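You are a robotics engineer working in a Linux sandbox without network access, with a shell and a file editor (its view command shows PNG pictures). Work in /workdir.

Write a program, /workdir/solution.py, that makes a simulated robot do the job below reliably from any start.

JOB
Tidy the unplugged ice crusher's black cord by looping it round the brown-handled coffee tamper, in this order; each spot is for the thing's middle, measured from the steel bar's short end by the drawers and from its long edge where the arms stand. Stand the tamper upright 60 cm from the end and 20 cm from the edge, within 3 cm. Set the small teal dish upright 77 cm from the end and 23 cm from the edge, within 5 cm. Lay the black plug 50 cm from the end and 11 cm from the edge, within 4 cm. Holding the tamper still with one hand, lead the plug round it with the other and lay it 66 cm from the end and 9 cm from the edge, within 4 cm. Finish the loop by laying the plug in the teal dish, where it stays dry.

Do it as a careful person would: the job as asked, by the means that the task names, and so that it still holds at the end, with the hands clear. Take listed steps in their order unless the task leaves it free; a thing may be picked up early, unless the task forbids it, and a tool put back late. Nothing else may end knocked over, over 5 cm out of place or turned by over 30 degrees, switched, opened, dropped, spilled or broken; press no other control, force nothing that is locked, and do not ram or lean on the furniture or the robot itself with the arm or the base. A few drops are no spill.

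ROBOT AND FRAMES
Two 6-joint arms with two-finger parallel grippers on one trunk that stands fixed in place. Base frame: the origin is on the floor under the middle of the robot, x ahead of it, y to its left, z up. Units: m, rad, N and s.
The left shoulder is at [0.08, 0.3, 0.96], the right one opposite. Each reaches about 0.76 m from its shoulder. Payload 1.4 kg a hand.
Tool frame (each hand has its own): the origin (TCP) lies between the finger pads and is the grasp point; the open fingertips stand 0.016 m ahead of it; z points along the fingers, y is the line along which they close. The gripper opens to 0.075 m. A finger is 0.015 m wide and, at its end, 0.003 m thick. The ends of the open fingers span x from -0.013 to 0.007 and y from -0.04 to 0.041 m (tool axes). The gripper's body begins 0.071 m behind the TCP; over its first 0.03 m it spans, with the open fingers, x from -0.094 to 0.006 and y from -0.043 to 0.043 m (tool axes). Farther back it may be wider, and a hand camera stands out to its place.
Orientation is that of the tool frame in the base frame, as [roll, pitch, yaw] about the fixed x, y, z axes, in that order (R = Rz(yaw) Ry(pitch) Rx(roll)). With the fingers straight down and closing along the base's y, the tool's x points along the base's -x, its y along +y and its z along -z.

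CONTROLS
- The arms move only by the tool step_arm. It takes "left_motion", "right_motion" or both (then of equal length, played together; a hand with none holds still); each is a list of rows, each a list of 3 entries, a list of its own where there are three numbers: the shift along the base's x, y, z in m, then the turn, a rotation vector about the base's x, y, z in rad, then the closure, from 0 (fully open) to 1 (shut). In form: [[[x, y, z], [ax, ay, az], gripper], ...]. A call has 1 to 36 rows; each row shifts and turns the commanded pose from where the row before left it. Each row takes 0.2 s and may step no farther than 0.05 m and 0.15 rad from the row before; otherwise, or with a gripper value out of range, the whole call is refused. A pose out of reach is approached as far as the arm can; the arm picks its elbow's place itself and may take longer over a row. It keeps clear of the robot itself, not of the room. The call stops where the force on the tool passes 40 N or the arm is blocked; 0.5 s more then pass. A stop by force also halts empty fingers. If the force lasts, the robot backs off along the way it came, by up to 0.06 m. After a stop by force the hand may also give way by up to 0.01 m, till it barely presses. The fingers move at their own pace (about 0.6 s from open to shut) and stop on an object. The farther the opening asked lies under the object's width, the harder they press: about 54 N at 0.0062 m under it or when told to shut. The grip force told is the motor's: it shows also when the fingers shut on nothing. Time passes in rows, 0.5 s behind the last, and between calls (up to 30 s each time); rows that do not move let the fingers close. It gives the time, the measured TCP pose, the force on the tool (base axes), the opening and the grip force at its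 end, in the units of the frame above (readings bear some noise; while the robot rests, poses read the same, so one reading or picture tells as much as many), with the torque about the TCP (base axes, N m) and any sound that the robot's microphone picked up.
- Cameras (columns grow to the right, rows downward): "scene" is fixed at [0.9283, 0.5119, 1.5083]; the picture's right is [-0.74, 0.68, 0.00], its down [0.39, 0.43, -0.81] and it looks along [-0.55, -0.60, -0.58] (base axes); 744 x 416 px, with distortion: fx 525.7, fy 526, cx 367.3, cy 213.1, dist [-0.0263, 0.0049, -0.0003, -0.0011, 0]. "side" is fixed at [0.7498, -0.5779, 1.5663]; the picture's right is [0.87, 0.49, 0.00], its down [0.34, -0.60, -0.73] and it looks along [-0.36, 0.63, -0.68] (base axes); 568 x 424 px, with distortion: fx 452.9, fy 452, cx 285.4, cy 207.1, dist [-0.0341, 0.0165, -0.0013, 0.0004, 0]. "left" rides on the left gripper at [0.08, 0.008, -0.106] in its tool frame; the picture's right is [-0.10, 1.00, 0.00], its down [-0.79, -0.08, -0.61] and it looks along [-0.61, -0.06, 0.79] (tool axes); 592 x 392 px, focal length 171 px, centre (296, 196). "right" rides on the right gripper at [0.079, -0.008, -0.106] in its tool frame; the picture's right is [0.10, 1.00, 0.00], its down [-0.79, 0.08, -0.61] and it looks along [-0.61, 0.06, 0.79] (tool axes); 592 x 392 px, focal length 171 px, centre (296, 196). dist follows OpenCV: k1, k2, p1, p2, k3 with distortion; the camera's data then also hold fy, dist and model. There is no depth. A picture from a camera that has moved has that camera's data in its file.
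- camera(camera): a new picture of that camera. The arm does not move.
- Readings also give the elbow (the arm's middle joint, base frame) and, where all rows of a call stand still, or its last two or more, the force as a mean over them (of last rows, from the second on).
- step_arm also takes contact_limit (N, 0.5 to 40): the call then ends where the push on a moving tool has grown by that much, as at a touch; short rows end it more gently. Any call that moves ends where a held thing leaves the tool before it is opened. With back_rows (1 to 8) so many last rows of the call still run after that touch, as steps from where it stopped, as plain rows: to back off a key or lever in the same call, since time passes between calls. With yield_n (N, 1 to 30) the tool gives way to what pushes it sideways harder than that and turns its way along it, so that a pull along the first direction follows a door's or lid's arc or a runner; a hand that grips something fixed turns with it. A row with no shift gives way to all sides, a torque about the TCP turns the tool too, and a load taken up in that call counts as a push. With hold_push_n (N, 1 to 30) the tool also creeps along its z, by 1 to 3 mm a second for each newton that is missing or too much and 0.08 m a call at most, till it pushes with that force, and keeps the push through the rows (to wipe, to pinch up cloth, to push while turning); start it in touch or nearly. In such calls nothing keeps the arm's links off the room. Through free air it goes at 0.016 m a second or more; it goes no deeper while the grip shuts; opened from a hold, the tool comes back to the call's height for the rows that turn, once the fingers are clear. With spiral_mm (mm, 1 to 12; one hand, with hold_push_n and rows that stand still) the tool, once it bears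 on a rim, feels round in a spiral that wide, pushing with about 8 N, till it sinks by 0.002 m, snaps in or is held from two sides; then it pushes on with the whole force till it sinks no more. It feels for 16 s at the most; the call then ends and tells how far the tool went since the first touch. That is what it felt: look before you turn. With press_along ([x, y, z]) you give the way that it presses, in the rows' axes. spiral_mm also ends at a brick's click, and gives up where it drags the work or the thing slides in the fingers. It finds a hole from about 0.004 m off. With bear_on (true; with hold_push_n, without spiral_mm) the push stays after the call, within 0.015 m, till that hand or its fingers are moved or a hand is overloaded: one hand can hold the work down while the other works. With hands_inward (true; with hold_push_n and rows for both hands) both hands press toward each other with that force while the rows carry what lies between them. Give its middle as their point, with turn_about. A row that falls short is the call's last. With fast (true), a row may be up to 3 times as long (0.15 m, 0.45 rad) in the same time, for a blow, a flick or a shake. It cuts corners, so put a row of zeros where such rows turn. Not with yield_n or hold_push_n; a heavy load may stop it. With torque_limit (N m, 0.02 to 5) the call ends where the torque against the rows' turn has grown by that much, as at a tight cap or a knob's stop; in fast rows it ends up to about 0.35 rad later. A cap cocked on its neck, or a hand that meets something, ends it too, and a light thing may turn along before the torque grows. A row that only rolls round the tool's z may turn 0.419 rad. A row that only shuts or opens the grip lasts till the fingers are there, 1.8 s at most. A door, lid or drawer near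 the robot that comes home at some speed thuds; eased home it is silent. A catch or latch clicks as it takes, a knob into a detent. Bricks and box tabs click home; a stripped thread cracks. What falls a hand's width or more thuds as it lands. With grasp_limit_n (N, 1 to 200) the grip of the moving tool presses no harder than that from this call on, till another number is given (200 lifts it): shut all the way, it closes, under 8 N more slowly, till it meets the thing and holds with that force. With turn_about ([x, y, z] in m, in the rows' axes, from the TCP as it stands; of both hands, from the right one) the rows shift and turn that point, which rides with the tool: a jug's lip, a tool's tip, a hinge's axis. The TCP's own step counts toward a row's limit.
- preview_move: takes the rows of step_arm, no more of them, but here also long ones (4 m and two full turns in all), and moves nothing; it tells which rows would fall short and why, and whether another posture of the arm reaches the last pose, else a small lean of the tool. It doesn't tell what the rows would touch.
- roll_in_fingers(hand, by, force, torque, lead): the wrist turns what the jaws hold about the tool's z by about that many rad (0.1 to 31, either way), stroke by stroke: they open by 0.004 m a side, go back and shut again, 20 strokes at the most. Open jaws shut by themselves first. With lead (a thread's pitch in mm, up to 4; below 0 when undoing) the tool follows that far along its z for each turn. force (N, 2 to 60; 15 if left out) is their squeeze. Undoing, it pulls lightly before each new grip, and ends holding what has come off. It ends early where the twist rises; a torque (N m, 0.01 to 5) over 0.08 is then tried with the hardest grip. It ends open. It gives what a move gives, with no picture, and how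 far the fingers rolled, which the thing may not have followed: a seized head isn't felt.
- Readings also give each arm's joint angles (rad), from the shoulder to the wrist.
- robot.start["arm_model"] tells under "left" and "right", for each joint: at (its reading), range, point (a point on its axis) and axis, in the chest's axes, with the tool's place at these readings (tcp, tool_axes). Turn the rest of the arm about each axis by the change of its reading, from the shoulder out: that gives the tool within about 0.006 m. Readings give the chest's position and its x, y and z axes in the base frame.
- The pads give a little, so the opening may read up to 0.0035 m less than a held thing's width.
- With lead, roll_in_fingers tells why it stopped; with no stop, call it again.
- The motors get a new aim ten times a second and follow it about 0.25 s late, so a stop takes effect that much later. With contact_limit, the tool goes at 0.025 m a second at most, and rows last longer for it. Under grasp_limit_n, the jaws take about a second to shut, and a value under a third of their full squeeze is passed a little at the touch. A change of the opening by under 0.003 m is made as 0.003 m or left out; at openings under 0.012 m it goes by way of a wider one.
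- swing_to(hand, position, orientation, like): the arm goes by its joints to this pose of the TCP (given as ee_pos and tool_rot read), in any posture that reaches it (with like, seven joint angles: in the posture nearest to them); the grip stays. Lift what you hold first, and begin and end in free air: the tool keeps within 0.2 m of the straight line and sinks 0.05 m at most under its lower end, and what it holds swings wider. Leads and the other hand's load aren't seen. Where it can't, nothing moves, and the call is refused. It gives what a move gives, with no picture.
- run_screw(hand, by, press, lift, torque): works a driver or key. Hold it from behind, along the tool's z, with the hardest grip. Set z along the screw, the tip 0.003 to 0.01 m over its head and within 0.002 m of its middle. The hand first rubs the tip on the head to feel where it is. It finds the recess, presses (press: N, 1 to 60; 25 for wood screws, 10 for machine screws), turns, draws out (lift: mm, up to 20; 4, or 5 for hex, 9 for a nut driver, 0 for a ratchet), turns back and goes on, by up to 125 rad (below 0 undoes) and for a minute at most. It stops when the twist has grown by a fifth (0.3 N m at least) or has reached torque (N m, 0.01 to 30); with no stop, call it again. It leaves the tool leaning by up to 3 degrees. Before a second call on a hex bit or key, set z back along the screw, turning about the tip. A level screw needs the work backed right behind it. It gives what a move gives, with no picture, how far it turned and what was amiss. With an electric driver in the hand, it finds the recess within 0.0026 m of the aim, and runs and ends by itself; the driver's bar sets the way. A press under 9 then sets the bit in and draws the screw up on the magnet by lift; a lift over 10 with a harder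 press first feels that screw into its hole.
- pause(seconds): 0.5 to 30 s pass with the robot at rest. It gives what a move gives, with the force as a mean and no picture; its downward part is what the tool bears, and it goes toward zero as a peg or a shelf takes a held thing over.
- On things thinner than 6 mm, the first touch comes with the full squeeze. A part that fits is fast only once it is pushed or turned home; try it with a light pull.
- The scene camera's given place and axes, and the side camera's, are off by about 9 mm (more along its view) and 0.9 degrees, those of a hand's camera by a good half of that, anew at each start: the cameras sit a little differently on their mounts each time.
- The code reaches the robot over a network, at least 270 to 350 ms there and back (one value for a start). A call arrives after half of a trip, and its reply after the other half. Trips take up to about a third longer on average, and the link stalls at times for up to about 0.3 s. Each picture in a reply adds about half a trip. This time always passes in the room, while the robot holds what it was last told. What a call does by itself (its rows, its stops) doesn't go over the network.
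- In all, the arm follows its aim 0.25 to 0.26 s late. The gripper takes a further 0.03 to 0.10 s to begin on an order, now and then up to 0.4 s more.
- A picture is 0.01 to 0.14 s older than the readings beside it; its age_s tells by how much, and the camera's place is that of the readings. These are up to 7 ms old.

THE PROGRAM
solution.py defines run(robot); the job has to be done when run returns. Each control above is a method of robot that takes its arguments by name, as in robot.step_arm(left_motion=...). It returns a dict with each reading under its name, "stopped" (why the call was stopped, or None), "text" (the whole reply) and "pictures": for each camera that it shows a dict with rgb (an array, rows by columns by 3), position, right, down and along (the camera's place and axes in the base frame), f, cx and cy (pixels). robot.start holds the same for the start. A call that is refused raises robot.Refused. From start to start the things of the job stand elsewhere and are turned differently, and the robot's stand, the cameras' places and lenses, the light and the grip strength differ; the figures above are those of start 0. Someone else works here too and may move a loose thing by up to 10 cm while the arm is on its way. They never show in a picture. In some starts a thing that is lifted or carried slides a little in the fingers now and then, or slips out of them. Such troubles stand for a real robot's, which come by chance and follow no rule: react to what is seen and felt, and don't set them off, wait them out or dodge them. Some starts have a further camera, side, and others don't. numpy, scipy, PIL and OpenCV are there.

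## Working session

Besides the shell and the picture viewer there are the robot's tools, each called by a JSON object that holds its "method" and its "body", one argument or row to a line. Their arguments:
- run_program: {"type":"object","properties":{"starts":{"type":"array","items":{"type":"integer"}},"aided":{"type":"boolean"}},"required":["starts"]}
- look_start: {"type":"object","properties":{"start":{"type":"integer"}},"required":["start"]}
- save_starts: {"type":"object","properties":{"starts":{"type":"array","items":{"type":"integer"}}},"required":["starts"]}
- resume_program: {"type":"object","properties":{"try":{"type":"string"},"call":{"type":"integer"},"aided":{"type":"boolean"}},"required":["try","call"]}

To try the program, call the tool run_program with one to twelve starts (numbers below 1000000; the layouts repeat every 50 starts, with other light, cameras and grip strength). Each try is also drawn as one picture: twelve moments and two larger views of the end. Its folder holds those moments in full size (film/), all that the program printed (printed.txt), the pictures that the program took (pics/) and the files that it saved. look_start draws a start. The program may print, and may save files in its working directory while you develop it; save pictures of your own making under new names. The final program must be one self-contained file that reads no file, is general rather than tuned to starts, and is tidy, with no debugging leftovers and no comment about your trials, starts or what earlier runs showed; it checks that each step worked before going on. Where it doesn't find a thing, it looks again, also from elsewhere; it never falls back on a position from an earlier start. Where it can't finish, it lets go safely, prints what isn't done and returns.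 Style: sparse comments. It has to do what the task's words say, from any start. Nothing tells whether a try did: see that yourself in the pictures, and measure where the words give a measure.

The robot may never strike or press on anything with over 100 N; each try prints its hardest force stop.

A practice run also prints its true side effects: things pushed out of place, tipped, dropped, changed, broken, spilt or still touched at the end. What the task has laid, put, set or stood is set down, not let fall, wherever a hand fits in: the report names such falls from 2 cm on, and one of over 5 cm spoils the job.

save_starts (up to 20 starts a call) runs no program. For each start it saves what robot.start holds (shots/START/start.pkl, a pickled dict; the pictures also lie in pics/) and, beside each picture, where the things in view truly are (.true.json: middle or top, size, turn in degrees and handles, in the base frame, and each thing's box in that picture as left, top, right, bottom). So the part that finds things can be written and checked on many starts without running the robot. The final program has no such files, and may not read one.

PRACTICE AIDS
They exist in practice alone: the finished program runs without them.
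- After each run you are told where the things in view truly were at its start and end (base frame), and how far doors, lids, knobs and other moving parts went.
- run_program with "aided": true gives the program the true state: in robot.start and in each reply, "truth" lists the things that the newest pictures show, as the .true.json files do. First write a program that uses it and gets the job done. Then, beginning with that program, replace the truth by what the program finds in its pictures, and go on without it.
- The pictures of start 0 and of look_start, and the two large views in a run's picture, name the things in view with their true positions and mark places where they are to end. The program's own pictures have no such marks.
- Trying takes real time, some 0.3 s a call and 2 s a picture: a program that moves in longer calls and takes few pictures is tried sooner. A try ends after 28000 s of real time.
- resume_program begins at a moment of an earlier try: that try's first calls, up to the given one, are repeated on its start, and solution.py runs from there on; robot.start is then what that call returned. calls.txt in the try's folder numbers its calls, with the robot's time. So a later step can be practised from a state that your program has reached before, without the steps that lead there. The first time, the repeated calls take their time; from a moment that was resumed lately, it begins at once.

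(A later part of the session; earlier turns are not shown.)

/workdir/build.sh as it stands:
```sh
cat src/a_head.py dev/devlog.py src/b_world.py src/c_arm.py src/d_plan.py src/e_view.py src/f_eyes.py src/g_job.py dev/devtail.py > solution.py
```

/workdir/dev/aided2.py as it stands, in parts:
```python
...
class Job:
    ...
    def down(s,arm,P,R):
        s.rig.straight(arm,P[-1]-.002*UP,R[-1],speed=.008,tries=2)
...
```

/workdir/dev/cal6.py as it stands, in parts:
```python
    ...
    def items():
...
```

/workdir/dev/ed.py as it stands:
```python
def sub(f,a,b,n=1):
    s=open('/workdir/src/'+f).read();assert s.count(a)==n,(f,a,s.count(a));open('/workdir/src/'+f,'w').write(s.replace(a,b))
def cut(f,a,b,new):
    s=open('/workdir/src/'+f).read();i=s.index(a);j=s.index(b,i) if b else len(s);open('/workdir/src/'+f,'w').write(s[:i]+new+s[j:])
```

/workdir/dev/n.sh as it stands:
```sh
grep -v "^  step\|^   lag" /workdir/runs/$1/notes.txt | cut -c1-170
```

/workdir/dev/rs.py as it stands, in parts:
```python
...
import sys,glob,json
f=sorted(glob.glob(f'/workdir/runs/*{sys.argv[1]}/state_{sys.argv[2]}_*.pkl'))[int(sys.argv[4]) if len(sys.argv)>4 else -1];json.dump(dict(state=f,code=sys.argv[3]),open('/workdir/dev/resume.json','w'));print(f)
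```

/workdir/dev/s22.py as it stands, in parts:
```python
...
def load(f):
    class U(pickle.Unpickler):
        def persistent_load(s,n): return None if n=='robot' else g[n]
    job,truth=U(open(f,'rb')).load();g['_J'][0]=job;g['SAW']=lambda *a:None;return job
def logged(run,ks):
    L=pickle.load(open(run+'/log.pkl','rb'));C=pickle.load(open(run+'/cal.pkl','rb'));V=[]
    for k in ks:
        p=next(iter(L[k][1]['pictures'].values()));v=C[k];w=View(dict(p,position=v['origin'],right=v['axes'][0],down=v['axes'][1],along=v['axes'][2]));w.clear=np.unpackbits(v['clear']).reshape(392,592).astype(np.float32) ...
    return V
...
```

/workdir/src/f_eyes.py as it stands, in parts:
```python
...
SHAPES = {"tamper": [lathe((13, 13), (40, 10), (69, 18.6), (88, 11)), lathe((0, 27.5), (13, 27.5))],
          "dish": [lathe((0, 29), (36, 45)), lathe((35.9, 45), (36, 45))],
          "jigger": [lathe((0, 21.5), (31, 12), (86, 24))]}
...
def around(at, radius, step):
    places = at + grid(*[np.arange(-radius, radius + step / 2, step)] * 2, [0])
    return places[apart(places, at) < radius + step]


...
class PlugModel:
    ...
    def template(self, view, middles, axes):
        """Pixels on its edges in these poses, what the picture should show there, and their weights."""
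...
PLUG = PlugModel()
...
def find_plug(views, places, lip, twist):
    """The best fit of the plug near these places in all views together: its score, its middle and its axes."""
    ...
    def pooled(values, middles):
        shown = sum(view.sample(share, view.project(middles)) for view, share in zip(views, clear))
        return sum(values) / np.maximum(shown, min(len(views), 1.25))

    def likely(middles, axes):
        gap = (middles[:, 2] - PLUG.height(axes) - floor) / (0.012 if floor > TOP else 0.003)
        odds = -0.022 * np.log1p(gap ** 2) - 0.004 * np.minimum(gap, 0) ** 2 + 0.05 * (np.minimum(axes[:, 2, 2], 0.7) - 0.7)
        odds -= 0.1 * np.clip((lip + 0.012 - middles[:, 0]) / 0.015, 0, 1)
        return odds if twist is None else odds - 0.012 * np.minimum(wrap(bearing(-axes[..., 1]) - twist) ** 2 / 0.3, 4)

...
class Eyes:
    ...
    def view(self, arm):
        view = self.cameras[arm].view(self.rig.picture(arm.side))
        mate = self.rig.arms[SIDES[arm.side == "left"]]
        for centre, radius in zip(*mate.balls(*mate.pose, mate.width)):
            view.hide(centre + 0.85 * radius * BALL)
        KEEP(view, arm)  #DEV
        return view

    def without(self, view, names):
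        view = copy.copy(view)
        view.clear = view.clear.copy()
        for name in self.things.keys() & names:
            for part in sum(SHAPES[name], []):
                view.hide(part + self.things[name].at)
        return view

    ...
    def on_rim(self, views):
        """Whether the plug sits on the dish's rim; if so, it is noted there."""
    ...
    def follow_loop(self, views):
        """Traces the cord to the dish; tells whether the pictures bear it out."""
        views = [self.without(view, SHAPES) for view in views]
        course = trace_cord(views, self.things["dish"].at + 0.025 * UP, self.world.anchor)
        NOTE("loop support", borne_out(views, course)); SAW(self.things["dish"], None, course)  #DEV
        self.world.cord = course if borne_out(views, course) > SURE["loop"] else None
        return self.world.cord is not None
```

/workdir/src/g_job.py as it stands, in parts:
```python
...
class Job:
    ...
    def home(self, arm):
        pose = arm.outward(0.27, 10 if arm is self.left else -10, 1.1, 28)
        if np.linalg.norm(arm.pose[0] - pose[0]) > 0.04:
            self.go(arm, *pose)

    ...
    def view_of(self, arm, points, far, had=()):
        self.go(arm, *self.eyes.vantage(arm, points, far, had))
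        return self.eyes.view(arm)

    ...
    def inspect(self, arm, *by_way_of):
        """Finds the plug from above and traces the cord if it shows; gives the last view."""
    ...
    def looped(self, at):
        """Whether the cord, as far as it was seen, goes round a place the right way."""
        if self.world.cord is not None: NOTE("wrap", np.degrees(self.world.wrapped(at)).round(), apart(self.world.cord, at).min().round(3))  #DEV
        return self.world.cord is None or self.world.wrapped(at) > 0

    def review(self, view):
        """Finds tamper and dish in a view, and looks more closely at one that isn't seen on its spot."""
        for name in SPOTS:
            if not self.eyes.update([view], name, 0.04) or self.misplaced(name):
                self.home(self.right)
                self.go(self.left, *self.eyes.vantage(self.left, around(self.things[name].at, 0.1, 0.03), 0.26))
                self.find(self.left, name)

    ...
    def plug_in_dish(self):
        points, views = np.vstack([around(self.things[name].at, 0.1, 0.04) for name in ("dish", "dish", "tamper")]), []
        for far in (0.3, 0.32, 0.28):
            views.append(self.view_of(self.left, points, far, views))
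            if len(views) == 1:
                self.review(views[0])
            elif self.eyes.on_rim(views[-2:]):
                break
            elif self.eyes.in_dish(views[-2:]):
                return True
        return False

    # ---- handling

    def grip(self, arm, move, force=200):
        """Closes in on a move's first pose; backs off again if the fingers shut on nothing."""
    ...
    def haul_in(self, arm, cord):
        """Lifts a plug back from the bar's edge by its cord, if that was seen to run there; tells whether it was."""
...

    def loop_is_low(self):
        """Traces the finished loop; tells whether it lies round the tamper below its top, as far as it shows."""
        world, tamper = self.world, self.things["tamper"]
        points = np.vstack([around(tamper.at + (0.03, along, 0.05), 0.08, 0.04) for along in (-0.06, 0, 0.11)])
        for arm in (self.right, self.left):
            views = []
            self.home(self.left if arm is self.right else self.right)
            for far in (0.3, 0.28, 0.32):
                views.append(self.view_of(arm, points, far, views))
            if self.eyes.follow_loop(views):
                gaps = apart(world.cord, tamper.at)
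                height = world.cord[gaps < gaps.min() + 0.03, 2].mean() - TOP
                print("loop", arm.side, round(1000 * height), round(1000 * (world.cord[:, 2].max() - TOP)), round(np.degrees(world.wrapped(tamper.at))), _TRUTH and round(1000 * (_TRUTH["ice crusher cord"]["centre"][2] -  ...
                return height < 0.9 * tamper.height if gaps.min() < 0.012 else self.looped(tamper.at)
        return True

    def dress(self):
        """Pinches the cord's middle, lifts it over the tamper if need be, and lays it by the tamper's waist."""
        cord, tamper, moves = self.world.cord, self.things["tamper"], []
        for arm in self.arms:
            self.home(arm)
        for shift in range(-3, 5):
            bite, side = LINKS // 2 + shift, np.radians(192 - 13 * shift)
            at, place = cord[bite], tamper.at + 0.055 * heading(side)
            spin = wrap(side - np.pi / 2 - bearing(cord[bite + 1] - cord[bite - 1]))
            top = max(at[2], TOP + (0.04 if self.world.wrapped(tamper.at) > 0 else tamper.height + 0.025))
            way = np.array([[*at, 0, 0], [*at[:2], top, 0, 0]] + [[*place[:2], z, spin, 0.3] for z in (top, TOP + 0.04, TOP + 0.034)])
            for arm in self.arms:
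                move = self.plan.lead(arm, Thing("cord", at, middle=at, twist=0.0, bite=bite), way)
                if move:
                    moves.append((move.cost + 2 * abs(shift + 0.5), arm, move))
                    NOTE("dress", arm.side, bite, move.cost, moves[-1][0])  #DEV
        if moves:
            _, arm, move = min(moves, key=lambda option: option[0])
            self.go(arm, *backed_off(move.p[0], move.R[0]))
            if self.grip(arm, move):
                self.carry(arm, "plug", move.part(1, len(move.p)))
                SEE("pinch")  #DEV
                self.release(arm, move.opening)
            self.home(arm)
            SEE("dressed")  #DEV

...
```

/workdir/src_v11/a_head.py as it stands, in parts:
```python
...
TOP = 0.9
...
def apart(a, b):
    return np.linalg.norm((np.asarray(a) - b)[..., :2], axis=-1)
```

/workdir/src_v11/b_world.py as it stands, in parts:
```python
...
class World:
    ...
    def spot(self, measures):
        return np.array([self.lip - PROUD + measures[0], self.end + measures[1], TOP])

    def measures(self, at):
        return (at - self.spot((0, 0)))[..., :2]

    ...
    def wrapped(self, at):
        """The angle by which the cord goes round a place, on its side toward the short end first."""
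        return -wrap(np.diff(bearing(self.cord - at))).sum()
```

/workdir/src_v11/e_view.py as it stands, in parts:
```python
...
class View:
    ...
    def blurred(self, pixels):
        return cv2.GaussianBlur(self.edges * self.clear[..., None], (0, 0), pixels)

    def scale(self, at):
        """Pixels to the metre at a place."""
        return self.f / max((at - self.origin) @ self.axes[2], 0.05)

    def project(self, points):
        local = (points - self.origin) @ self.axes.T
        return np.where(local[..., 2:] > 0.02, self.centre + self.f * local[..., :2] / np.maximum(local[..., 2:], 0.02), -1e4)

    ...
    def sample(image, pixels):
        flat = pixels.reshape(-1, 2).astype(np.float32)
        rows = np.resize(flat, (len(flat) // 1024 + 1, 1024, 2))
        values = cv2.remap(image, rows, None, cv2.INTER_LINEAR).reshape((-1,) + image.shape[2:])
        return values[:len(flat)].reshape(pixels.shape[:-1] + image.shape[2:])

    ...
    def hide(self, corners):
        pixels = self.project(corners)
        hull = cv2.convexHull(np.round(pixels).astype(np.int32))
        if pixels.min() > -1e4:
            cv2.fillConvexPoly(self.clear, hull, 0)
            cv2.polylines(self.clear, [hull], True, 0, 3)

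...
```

View /workdir/view/m.png

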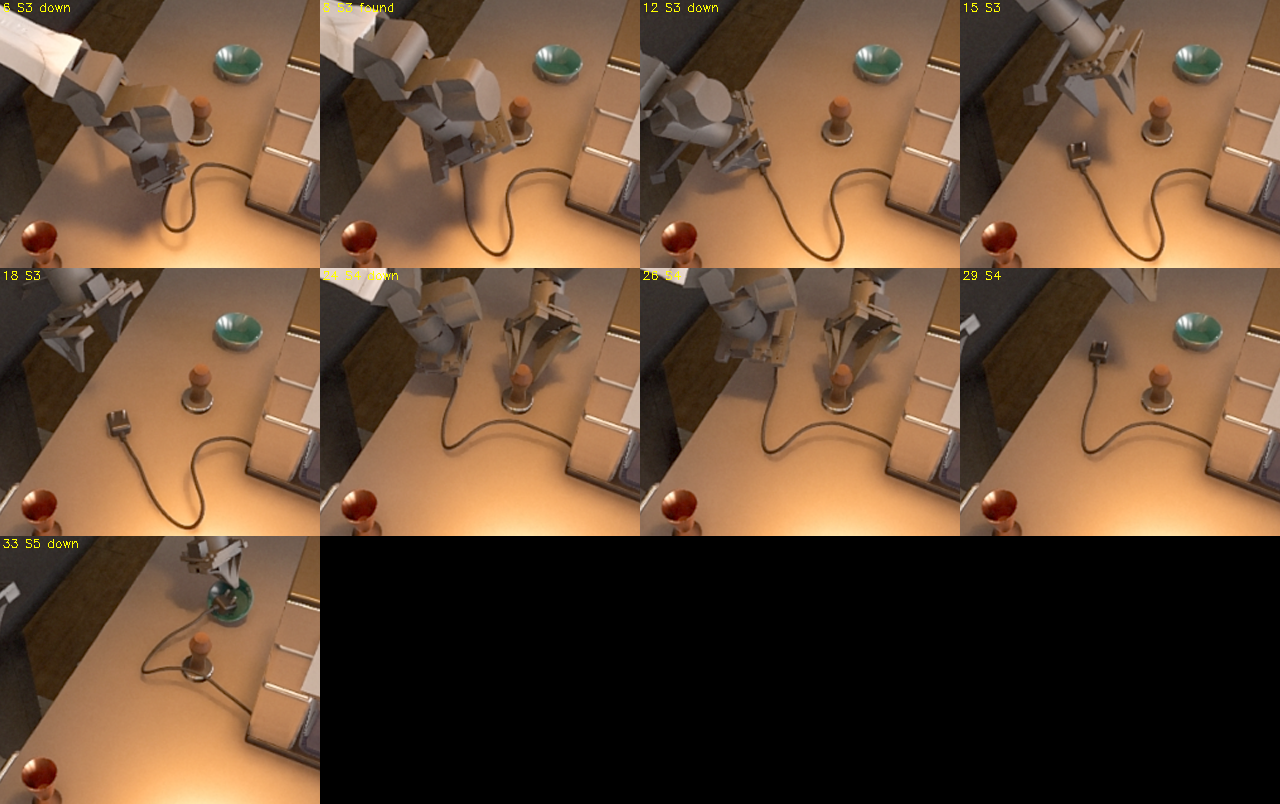

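```bash
cd /workdir && S=320 R=.11 python3 dev/zc.py 055_start368:34-37
```

```text
(no output)
```

View /workdir/view/m.png

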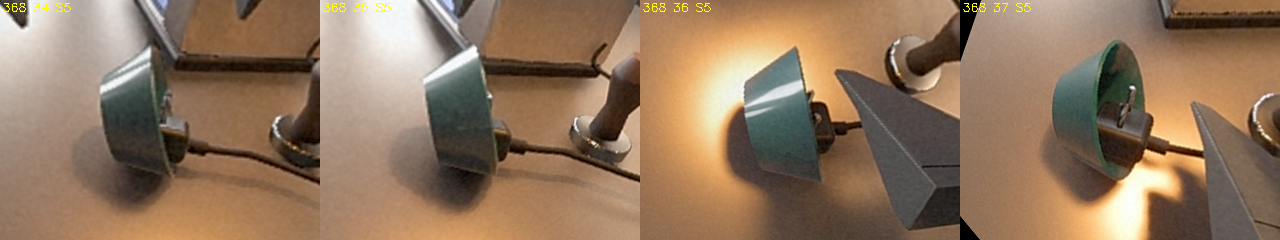

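```bash
cd /workdir && cat > /tmp/e5.py <<'EOF'
import sys; sys.path.insert(0,'/workdir/dev')
from ed import *
sub('g_job.py','''        for far in (0.3, 0.32, 0.28):
            views.append(self.view_of(self.left, points, far, views))
            if len(views) == 1:
                self.review(views[0])
            elif self.eyes.on_rim(views[-2:]):
''','''        for far in (0.3, 0.32, 0.28):
            views.append(self.view_of(self.left, points, far, views))
            if len(views) == 1:
                try:
                    self.review(views[0])
                except Trouble:
                    # A plug that falls on the rim tips the dish and holds it down.
                    if not self.haul_in(self.left, self.loop(self.left)):
                        raise
                    self.review(self.inspect(self.left))
                    break
            elif self.eyes.on_rim(views[-2:]):
''')
cut('g_job.py',"    def loop_is_low(self):","    def dress(self):",'''    def loop(self, arm):
        """The cord's course to the dish, if it shows."""
        points = np.vstack([around(self.things["tamper"].at + (0.03, along, 0.05), 0.08, 0.04) for along in (-0.06, 0, 0.11)])
        views = []
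        self.home(self.left if arm is self.right else self.right)
        for far in (0.3, 0.28, 0.32):
            views.append(self.view_of(arm, points, far, views))
        self.eyes.follow_loop(views)
        return self.world.cord

    def loop_is_low(self):
        """Tells whether the finished loop lies round the tamper below its top, as far as it shows."""
        tamper = self.things["tamper"]
        for arm in (self.right, self.left):
            cord = self.loop(arm)
            if cord is not None:
                gaps = apart(cord, tamper.at)
                height = cord[gaps < gaps.min() + 0.03, 2].mean() - TOP
                print("loop", arm.side, round(1000 * height), round(1000 * (cord[:, 2].max() - TOP)), round(np.degrees(self.world.wrapped(tamper.at))), round(1000 * gaps.min()), _TRUTH and round(1000 * (_TRUTH["ice crusher cord"]["centre"][2] - TOP)))  #DEV
                return height < 0.9 * tamper.height if gaps.min() < 0.012 else self.looped(tamper.at)
        return True

''')
sub('f_eyes.py','''        """Traces the cord to the dish; tells whether the pictures bear it out."""''','''        """Traces the cord to the dish, and notes its course if the pictures bear it out."""''')
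sub('f_eyes.py','''        return self.world.cord is not None
''','')
EOF
python3 /tmp/e5.py && sh build.sh && tail -5 src/f_eyes.py && grep -n " 600\.\| 604\." runs/055_start368/calls.txt; python3 dev/rs.py 055_start368 S5 "
job.rig.fingers(job.left,0.07);job.rig.fingers(job.left,OPEN);print(job.plug_in_dish());SEE();job.finish_loop()"
```

```text
        """Traces the cord to the dish, and notes its course if the pictures bear it out."""
        views = [self.without(view, SHAPES) for view in views]
        course = trace_cord(views, self.things["dish"].at + 0.025 * UP, self.world.anchor)
        NOTE("loop support", borne_out(views, course)); SAW(self.things["dish"], None, course)  #DEV
        self.world.cord = course if borne_out(views, course) > SURE["loop"] else None
310:310 600.6 s step_arm
311:311 604.4 s step_arm
312:312 604.8 s camera
/workdir/runs/055_start368/state_S5_110.pkl
```

{"method": "resume_program", "body": {
  "try": "runs/055_start368",
  "call": 310,
  "aided": true
}}

```text
start 368: the program ran to its end; ended at 908 s after 130 calls; force stops 0; side effects: none; picture: runs/056_start368/film.png
truly, at the start (base frame, m): coffee tamper middle [0.551, 0.117, 0.944], turned -170.0 degrees; steel bar top top [0.73, 0.45, 0.9], turned -90.0 degrees; olive dish middle [0.533, 0.315, 0.918], turned -118.0 degrees; ice crusher plug middle [0.632, -0.307, 0.921], turned -138.0 degrees; copper jigger middle [0.45, -0.4, 0.943], turned 90.0 degrees; ice crusher cord middle [0.58, -0.163, 0.915]; spoon drawer middle [0.573, -0.4, 0.722], slid to 0.0 (shut 0.0, open 0.46); juice carton middle [0.462, 0.328, 0.596], turned -89.0 degrees; juice carton middle [0.465, 0.238, 0.596], turned -92.0 degrees; juice carton middle [0.462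, 0.121, 0.596], turned -93.0 degrees; ice maker flap middle [0.341, 0.665, 0.671], turned to -0.0 degrees (shut 0.0, open 95.0); juice cupboard door middle [0.36, 0.139, 0.474], turned to 0.0 degrees (shut 0.0, open 105.0)
truly, at the end (base frame, m): coffee tamper middle [0.568, -0.088, 0.944], turned -170.0 degrees; steel bar top top [0.73, 0.45, 0.9], turned -90.0 degrees; olive dish middle [0.615, 0.099, 0.918], turned -128.0 degrees; ice crusher plug middle [0.618, 0.094, 0.937], turned 132.0 degrees; ice crusher cord middle [0.567, -0.066, 0.935]; ice crusher middle [0.795, -0.1, 1.06], turned 90.0 degrees; ice crusher hopper drawer middle [0.827, -0.1, 1.161], slid to 0.0 (shut 0.0, open 0.17); crushed ice bin middle [0.839, -0.1, 0.973], turned 90.0 degrees
truly, parts that move: spoon drawer slides from 0 (shut) to 460 (open) mm: 0 at the start, 0 to 0 on the way, 0 at the end; ice maker flap turns from 0 (shut) to 95 (open) degrees: -0 at the start, -0 to -0 on the way, -0 at the end; juice cupboard door turns from 0 (shut) to 105 (open) degrees: 0 at the start, 0 to 0 on the way, 0 at the end; ice crusher hopper drawer slides from 0 (shut) to 170 (open) mm: 0 at the start, 0 to 0 on the way, 0 at the end
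haul left 4.061060221219222
carry d pose is now the measured one
arch [192 541] 52
False
missed S5 0.0
missed S5 0.0
arch [213 617] 66
loop right 32 48 247 29 35
S5 [256 784] th -124 true [263 787  37] tamper [213 605] dish [260 792]
```

```bash
cd /workdir; sh dev/n.sh 056_start368 | head -40; S=320 python3 dev/sc.py "056_start368"
```

```text
saw 1 tamper 0.43 [208 601] was [211 601]  err [-5. -0.]
saw 1 dish 0.08 [203 746] was [224 782]  err [ 1. -9.]
saw 2 dish 0.11 [181 745] was [224 782]  err [-20. -10.]
saw 3 dish 0.08 [189 743] was [224 782]  err [-12. -12.]
saw 4 dish 0.13 [186 732] was [224 782]  err [-16. -23.]
saw 5 dish 0.1 [195 739] was [224 782]  err [ -7. -16.]
saw 6 dish 0.09 [184 765] was [224 782]  err [-17.  10.]
saw 7 dish 0.13 [228 753] was [224 782]  err [26. -2.]
saw 8 dish 0.11 [197 751] was [224 782]  err [-4. -4.]
loop support 0.3
saw 11 dish 0.38 [224 782] was None  err [23. 27.]
twists [-119. -119.  -79.  -69.] lean [0. 0. 0. 0.] 4.061
saw 15 plug 0.25 [175 683] was [210 805] -115 err [-3. -3.]
saw 16 plug 0.32 [165 628] was [210 805] -101 err [-14. -58.]
sleeve 0.47 -100 free 0.47 -100
cord 0.47 -100 plug -101
saw 16 plug 0.32 [165 628] was None -101 err [-14. -58.]
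S5 [165 628] th -101 true [179 690  22] tamper [213 605] dish [259 795]
saw 16 tamper 0.38 [212 596] was [208 601]  err [-1. -5.]
saw 16 dish 0.48 [253 790] was [224 782]  err [-6. -1.]
S5 [165 628] th -101 true [179 690  22] tamper [213 605] dish [259 795]
twists [-101. -101. -101. -111. -111.] lean [0. 0. 0. 0. 0.] 2.857
plan plug left 2.857 tilt 56.0 y [ 0.198  0.98  -0.015]
saw 19 plug 0.27 [156 686] was [165 628] -88 err [-22.  -0.]
overhang 0.25 [0.015 0.216]
saw 20 plug 0.27 [140 624] was [165 628] -95 err [-38. -62.]
overhang 0.25 [0.015 0.216]
saw 21 plug 0.24 [161 589] was [165 628] -124 err [-18. -97.]
overhang 0.25 [0.015 0.742]
saw 22 plug 0.38 [167 634] was [165 628] -96 err [-11. -52.]
saw 24 plug 0.25 [157 688] was [167 634] -86 err [-23.  -4.]
overhang 0.25 [0.015 0.216]
saw 25 plug 0.28 [177 689] was [167 634] -114 err [-3. -3.]
overhang 0.25 [0.015 0.216]
saw 26 plug 0.3 [170 622] was [167 634] -93 err [-11. -70.]
overhang 0.25 [0.015 0.746]
saw 27 plug 0.37 [169 637] was [167 634] -87 err [-11. -55.]
twists [ -87.  -97.  -97. -117. -117.] lean [0. 0. 0. 0. 0.] 5.176
plan plug left 5.176 tilt 56.0 y [0.085 0.988 0.126]
saw 28 plug 0.26 [165 644] was [169 637] -86 err [-15. -48.]
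```

View /workdir/view/m.png

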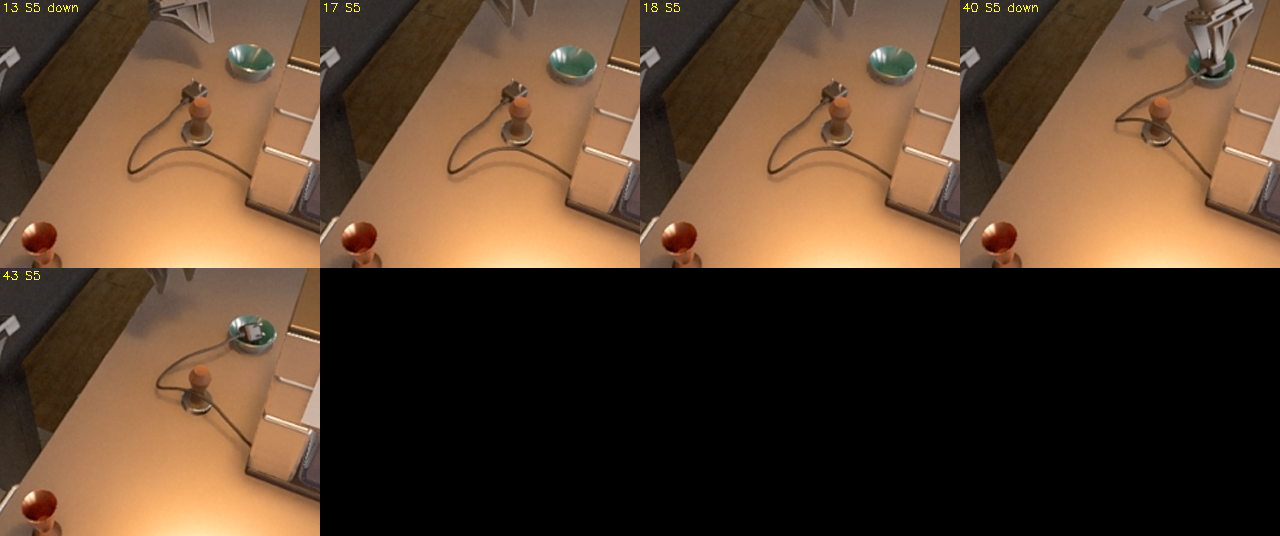

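```bash
cd /workdir && sh dev/n.sh 056_start368 | grep "^saw .* plug" | sed -n 12,30p; BARE=1 S=256 R=.11 python3 dev/zc.py 056_start368:15-16,19-22,24-27
```

```text
saw 28 plug 0.26 [165 644] was [169 637] -86 err [-15. -48.]
saw 29 plug 0.29 [136 621] was [169 637] -101 err [-44. -71.]
saw 30 plug 0.35 [172 634] was [169 637] -91 err [ -9. -58.]
saw 32 plug 0.29 [171 641] was [172 634] -84 err [ -9. -51.]
saw 33 plug 0.29 [138 615] was [172 634] -107 err [-42. -77.]
saw 34 plug 0.29 [172 627] was [172 634] -91 err [ -8. -65.]
saw 35 plug 0.4 [173 640] was [172 634] -76 err [ -8. -52.]
saw 36 plug 0.32 [176 686] was [173 640] -109 err [-4. -6.]
saw 37 plug 0.29 [177 685] was [176 686] -112 err [-3. -7.]
saw 38 plug 0.36 [177 688] was [176 686] -114 err [-3. -4.]
saw 42 plug 0.28 [251 783] was None -109 err [-12.  -0.]
```

View /workdir/view/m.png

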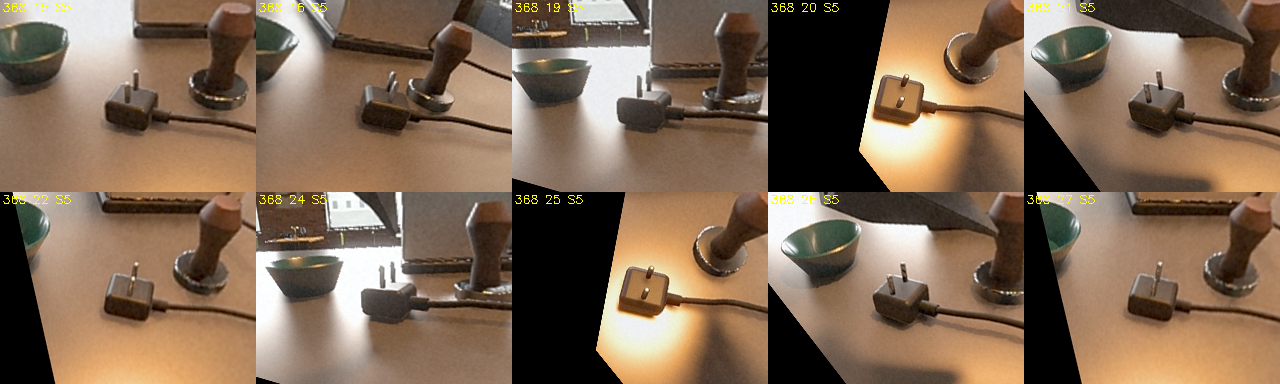

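```bash
cd /workdir && cat > dev/s43.py <<'EOF'
import sys;sys.path.insert(0,'/workdir/dev')
from s22 import *
run='/workdir/runs/056_start368';job=load('/workdir/runs/055_start368/state_S5_110.pkl');W=job.world
for ks in((15,16),(20,21),(21,22),(26,27),(34,35)):
    V=logged(run,ks);M=[job.eyes.without(v,{'tamper','jigger'}) for v in V]
    for uv in((.178,.688),(.168,.633)):
        pl=around(W.spot(uv),.012,.003)
        s,m,a=find_plug(M,pl,W.lip,-1.8)
        fits=[];cl=[]
        for v in M:
            px,ft=PLUG.template(v,m[None],a[None]);fits.append((v.sample(v.blurred(.5),px)*ft).sum());w=np.linalg.norm(ft,axis=-1);cl.append((v.sample(v.clear,px)*w).sum()/w.sum())
        sh=[float(v.sample(cv2.GaussianBlur(v.clear,(0,0),.014*v.scale(m)),v.project(m[None]))[0]) for v in M]
        print(ks,(1000*W.measures(m)).round(),round(1000*(m[2]-TOP)),'up',a[2,2].round(2),'score %.2f'%s,'fits',np.round(fits,2),'clear',np.round(cl,2),'shown',np.round(sh,2))
EOF
OMP_NUM_THREADS=1 python3 dev/s43.py
```

```text
(15, 16) [177. 683.] 10 up -1.0 score 0.21 fits [0.31 0.3 ] clear [1.   0.99] shown [1.   0.95]
(15, 16) [163. 628.] 27 up 0.66 score 0.26 fits [0.17 0.16] clear [0.62 0.68] shown [0.43 0.45]
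(20, 21) [171. 685.] 32 up 0.85 score 0.20 fits [0.37 0.04] clear [1. 1.] shown [1. 1.]
(20, 21) [172. 640.] 30 up 0.85 score 0.14 fits [0.15 0.07] clear [0.78 0.73] shown [0.76 0.79]
(21, 22) [177. 683.] 11 up -1.0 score 0.24 fits [0.3  0.36] clear [1. 1.] shown [1. 1.]
(21, 22) [163. 633.] 31 up 0.79 score 0.25 fits [0.18 0.13] clear [0.6  0.58] shown [0.68 0.36]
(26, 27) [180. 689.] 10 up -1.0 score 0.24 fits [0.3  0.37] clear [1. 1.] shown [1. 1.]
(26, 27) [165. 637.] 30 up 0.8 score 0.24 fits [0.17 0.13] clear [0.58 0.6 ] shown [0.74 0.37]
(34, 35) [180. 689.] 10 up -1.0 score 0.22 fits [0.29 0.35] clear [1. 1.] shown [1. 1.]
(34, 35) [165. 638.] 32 up 0.83 score 0.26 fits [0.18 0.15] clear [0.58 0.6 ] shown [0.78 0.4 ]
```

```bash
cd /workdir && cat > dev/s44.py <<'EOF'
import sys;sys.path.insert(0,'/workdir/dev')
from s22 import *
import glob
T=[];F=[]
for run in sorted(glob.glob('/workdir/runs/05[2-6]*')):
    C=pickle.load(open(run+'/cal.pkl','rb'));L=pickle.load(open(run+'/log.pkl','rb'))
    for k,v in C.items():
        for s in v['saw']:
            if s['name']!='plug' or s['course'] is not None or s['score']<.3 or s['middle'] is None: continue
            tr=[np.array(t['centre']) for t in L[k][1].get('truth') or [] if t['name']=='ice crusher plug']
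            if not tr: continue
            last=lambda n:[t['at'] for kk in sorted(C) if kk<=k for t in C[kk]['saw'] if t['name']==n and t['score']>.25][-1:]
            sh=[]
            for j in (k-1,k):
                if j not in C or (j<k and not any(t['name']=='plug' for t in C[j]['saw']) and s['old'] is not None): continue
                p=next(iter(L[j][1]['pictures'].values()));w=View.__new__(View);w.origin,w.axes,w.f,w.centre=C[j]['origin'],C[j]['axes'],p['f'],np.array([p['cx'],p['cy']])
                w.clear=np.unpackbits(C[j]['clear']).reshape(392,592).astype(np.float32)
                for n in('tamper','jigger'):
                    for at in last(n):
                        for part in sum(SHAPES[n],[]): w.hide(part+at)
                sh.append(float(w.sample(cv2.GaussianBlur(w.clear,(0,0),.014*w.scale(s['middle'])),w.project(s['middle'][None]))[0]))
            (T if apart(tr[0],s['at'])<.025 else F).append((round(max(sh),2),round(float(s['score']),2),round(float(s['axes'][2,2]),1),run[-3:],k))
print(len(T),sorted(T)[:22]);print(len(F),sorted(F));print('pins up',[t[1:] for t in T if t[2]<-.5])
EOF
OMP_NUM_THREADS=1 python3 dev/s44.py | tr -d "'"
```

```text
530 [(0.57, 0.32, 0.8, 362, 60), (0.64, 0.32, 0.3, 255, 176), (0.66, 0.36, 0.7, 305, 12), (0.67, 0.35, 0.3, 355, 59), (0.69, 0.4, 0.6, 355, 12), (0.7, 0.37, 1.0, 369, 59), (0.71, 0.35, 0.4, 255, 174), (0.76, 0.31, 1.0, 370, 12), (0.76, 0.36, 1.0, 364, 53), (0.83, 0.34, 0.9, 303, 103), (0.84, 0.39, 0.4, 370, 53), (0.84, 0.45, 0.7, 327, 26), (0.85, 0.35, 0.5, 255, 177), (0.85, 0.37, 0.8, 362, 55), (0.86, 0.4, 0.5, 255, 165), (0.86, 0.4, 0.6, 303, 32), (0.87, 0.42, 0.8, 327, 29), (0.89, 0.43, 0.4, 303, 60), (0.89, 0.52, 0.7, 255, 45), (0.91, 0.51, 1.0, 365, 55), (0.92, 0.45, 0.4, 329, 54), (0.93, 0.33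, 1.0, 365, 49)]
12 [(0.49, 0.32, 0.8, 368, 16), (0.56, 0.32, 0.8, 368, 68), (0.78, 0.38, 0.8, 368, 22), (0.79, 0.37, 0.8, 368, 27), (0.81, 0.35, 0.8, 368, 30), (0.81, 0.4, 0.7, 368, 35), (0.82, 0.36, 0.9, 304, 90), (0.85, 0.35, 0.1, 368, 58), (0.94, 0.33, 0.1, 304, 77), (1.0, 0.31, 0.7, 346, 87), (1.0, 0.33, 0.3, 303, 37), (1.0, 0.49, 0.8, 362, 6)]
pins up [(0.33, -1.0, 305, 41), (0.36, -1.0, 305, 52), (0.34, -1.0, 305, 73), (0.33, -1.0, 305, 95), (0.37, -1.0, 346, 170), (0.4, -1.0, 346, 177), (0.31, -1.0, 346, 187), (0.3, -1.0, 346, 188), (0.33, -1.0, 346, 192), (0.38, -1.0, 346, 197), (0.33, -1.0, 346, 201), (0.38, -1.0, 346, 204), (0.37, -1.0, 346, 48), (0.33, -1.0, 346, 50), (0.33, -1.0, 346, 56), (0.3, -1.0, 346, 58), (0.34, -1.0, 346, 59), (0.32, -1.0, 346, 60), (0.3, -1.0, 346, 86), (0.32, -1.0, 346, 88), (0.45, -1.0, 368, 17), (0.36, -1.0, 368, 38)]
```

```bash
cd /workdir && cp solution.py /tmp/old_solution.py && cat > /tmp/e6.py <<'EOF'
import sys; sys.path.insert(0,'/workdir/dev')
from ed import *
sub('f_eyes.py',"0.05 * (np.minimum(axes[:, 2, 2], 0.7) - 0.7)","0.05 * (np.clip(axes[:, 2, 2], -0.2, 0.7) - 0.7)")
sub('f_eyes.py','''        shown = sum(view.sample(share, view.project(middles)) for view, share in zip(views, clear))
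        return sum(values) / np.maximum(shown, min(len(views), 1.25))
''','''        shown = np.array([view.sample(share, view.project(middles)) for view, share in zip(views, clear)])
        return sum(values) / np.maximum(shown.sum(0), min(len(views), 1.25)) - 0.15 * (1 - shown.max(0)) * (len(views) > 1)
''')
EOF
python3 /tmp/e6.py && sh build.sh && cat > dev/s45.py <<'EOF'
import sys;sys.path.insert(0,'/workdir/dev')
from s22 import *
import glob
from multiprocessing import Pool
old={'__name__':'old'};exec(open('/tmp/old_solution.py').read(),old)
cs=[]
for run in sorted(glob.glob('/workdir/runs/05[2-6]*')):
    C=pickle.load(open(run+'/cal.pkl','rb'));L=pickle.load(open(run+'/log.pkl','rb'))
    for k,v in C.items():
        for s in v['saw']:
            if s['name']!='plug' or s['course'] is not None or s['score']<.3 or s['old'] is None: continue
            tr=[np.array(t['centre']) for t in L[k][1].get('truth') or [] if t['name']=='ice crusher plug']
            if not tr or s['at'][2]>TOP: continue
            last=lambda n:[t['at'] for kk in sorted(C) if kk<=k for t in C[kk]['saw'] if t['name']==n and t['score']>.25][-1:]
            ks=[k-1,k] if k-1 in C and any(t['name']=='plug' for t in C[k-1]['saw']) and apart(C[k-1]['origin'],v['origin'])>.02 and set(L[k][1]['pictures'])==set(L[k-1][1]['pictures']) and any(t['name']=='ice crusher plug' and apart(np.array(t['centre']),tr[0])<.002 for t in L[k-1][1].get('truth') or []) else [k]
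            cs.append((run,ks,tr[0],s['twist'],s['axes'][2,2],{n:last(n) for n in('tamper','jigger')}))
cs=[c for i,c in enumerate(cs) if i%4==0 or c[4]<-.5 or c[0].endswith('056_start368')]
def one(c):
    run,ks,tr,tw,up,th=c;V=logged(run,ks)
    for v in V:
        for n,ats in th.items():
            for at in ats:
                for part in sum(SHAPES[n],[]): v.hide(part+at)
    pl=around(np.r_[tr[:2],TOP],.07,.004);pl=pl[apart(pl,th['tamper'][0])>.04] if th['tamper'] else pl;out=[]
    for f in(old['find_plug'],find_plug):
        s,m,a=f(V,pl,0,tw);out+=[s+.08*(len(V)>1),1000*apart(m-.0095*a[:,2],tr),a[2,2]]
    return out
print(len(cs),flush=True)
with Pool(2) as p: R=np.array(p.map(one,cs))
for c,r in zip(cs,R):
    if (r[2]<-.5)!=(r[5]<-.5) or max(r[1],r[4])>20: print(c[0][-3:],c[1],'z',round(1000*(c[2][2]-TOP)),'old %.2f %2d %.1f | new %.2f %2d %.1f'%tuple(r))
print((R[:,[0,3]]>.3).sum(0),R[:,[1,4]].mean(0),(R[:,[2,5]]<-.5).sum(0))
EOF
time OMP_NUM_THREADS=1 python3 dev/s45.py
```

```text
145
303 [18] z 19 old 0.29 21 0.5 | new 0.29 21 0.5
303 [32] z 19 old 0.28 40 0.5 | new 0.29 39 0.6
305 [43] z 21 old 0.17 19 0.8 | new 0.24 10 -1.0
305 [54, 55] z 23 old 0.29  4 0.8 | new 0.31  3 -1.0
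305 [73] z 23 old 0.29  3 0.4 | new 0.29 20 1.0
305 [94, 95] z 23 old 0.30 12 0.3 | new 0.40  6 -1.0
305 [95, 96] z 23 old 0.34  5 0.9 | new 0.43  3 -1.0
346 [177] z 22 old 0.22 26 0.8 | new 0.27  2 -1.0
346 [183, 184] z 22 old 0.30  3 0.7 | new 0.33  2 -1.0
346 [186, 187] z 22 old 0.30  4 0.8 | new 0.36  1 -1.0
346 [195] z 22 old 0.28  6 0.4 | new 0.29  3 -1.0
346 [85, 86] z 21 old 0.28  4 0.9 | new 0.35  1 -1.0
346 [88] z 21 old 0.21 62 0.9 | new 0.31  0 -1.0
368 [33] z 18 old 0.40  1 -0.1 | new 0.42 19 -0.8
368 [17] z 23 old 0.30  8 0.8 | new 0.29  3 -1.0
368 [22] z 23 old 0.36  1 0.9 | new 0.38  5 -1.0
368 [15, 16] z 22 old 0.33 71 0.6 | new 0.34  4 -1.0
368 [21, 22] z 22 old 0.31 57 0.8 | new 0.35  3 -1.0
368 [29, 30] z 22 old 0.28  8 1.0 | new 0.29  2 -1.0
368 [34, 35] z 22 old 0.34 53 0.7 | new 0.32  2 -1.0
[120 130] [6.81997698 5.06506426] [17 34]
real	2m20.710s
user	4m6.441s
sys	0m13.481s
```

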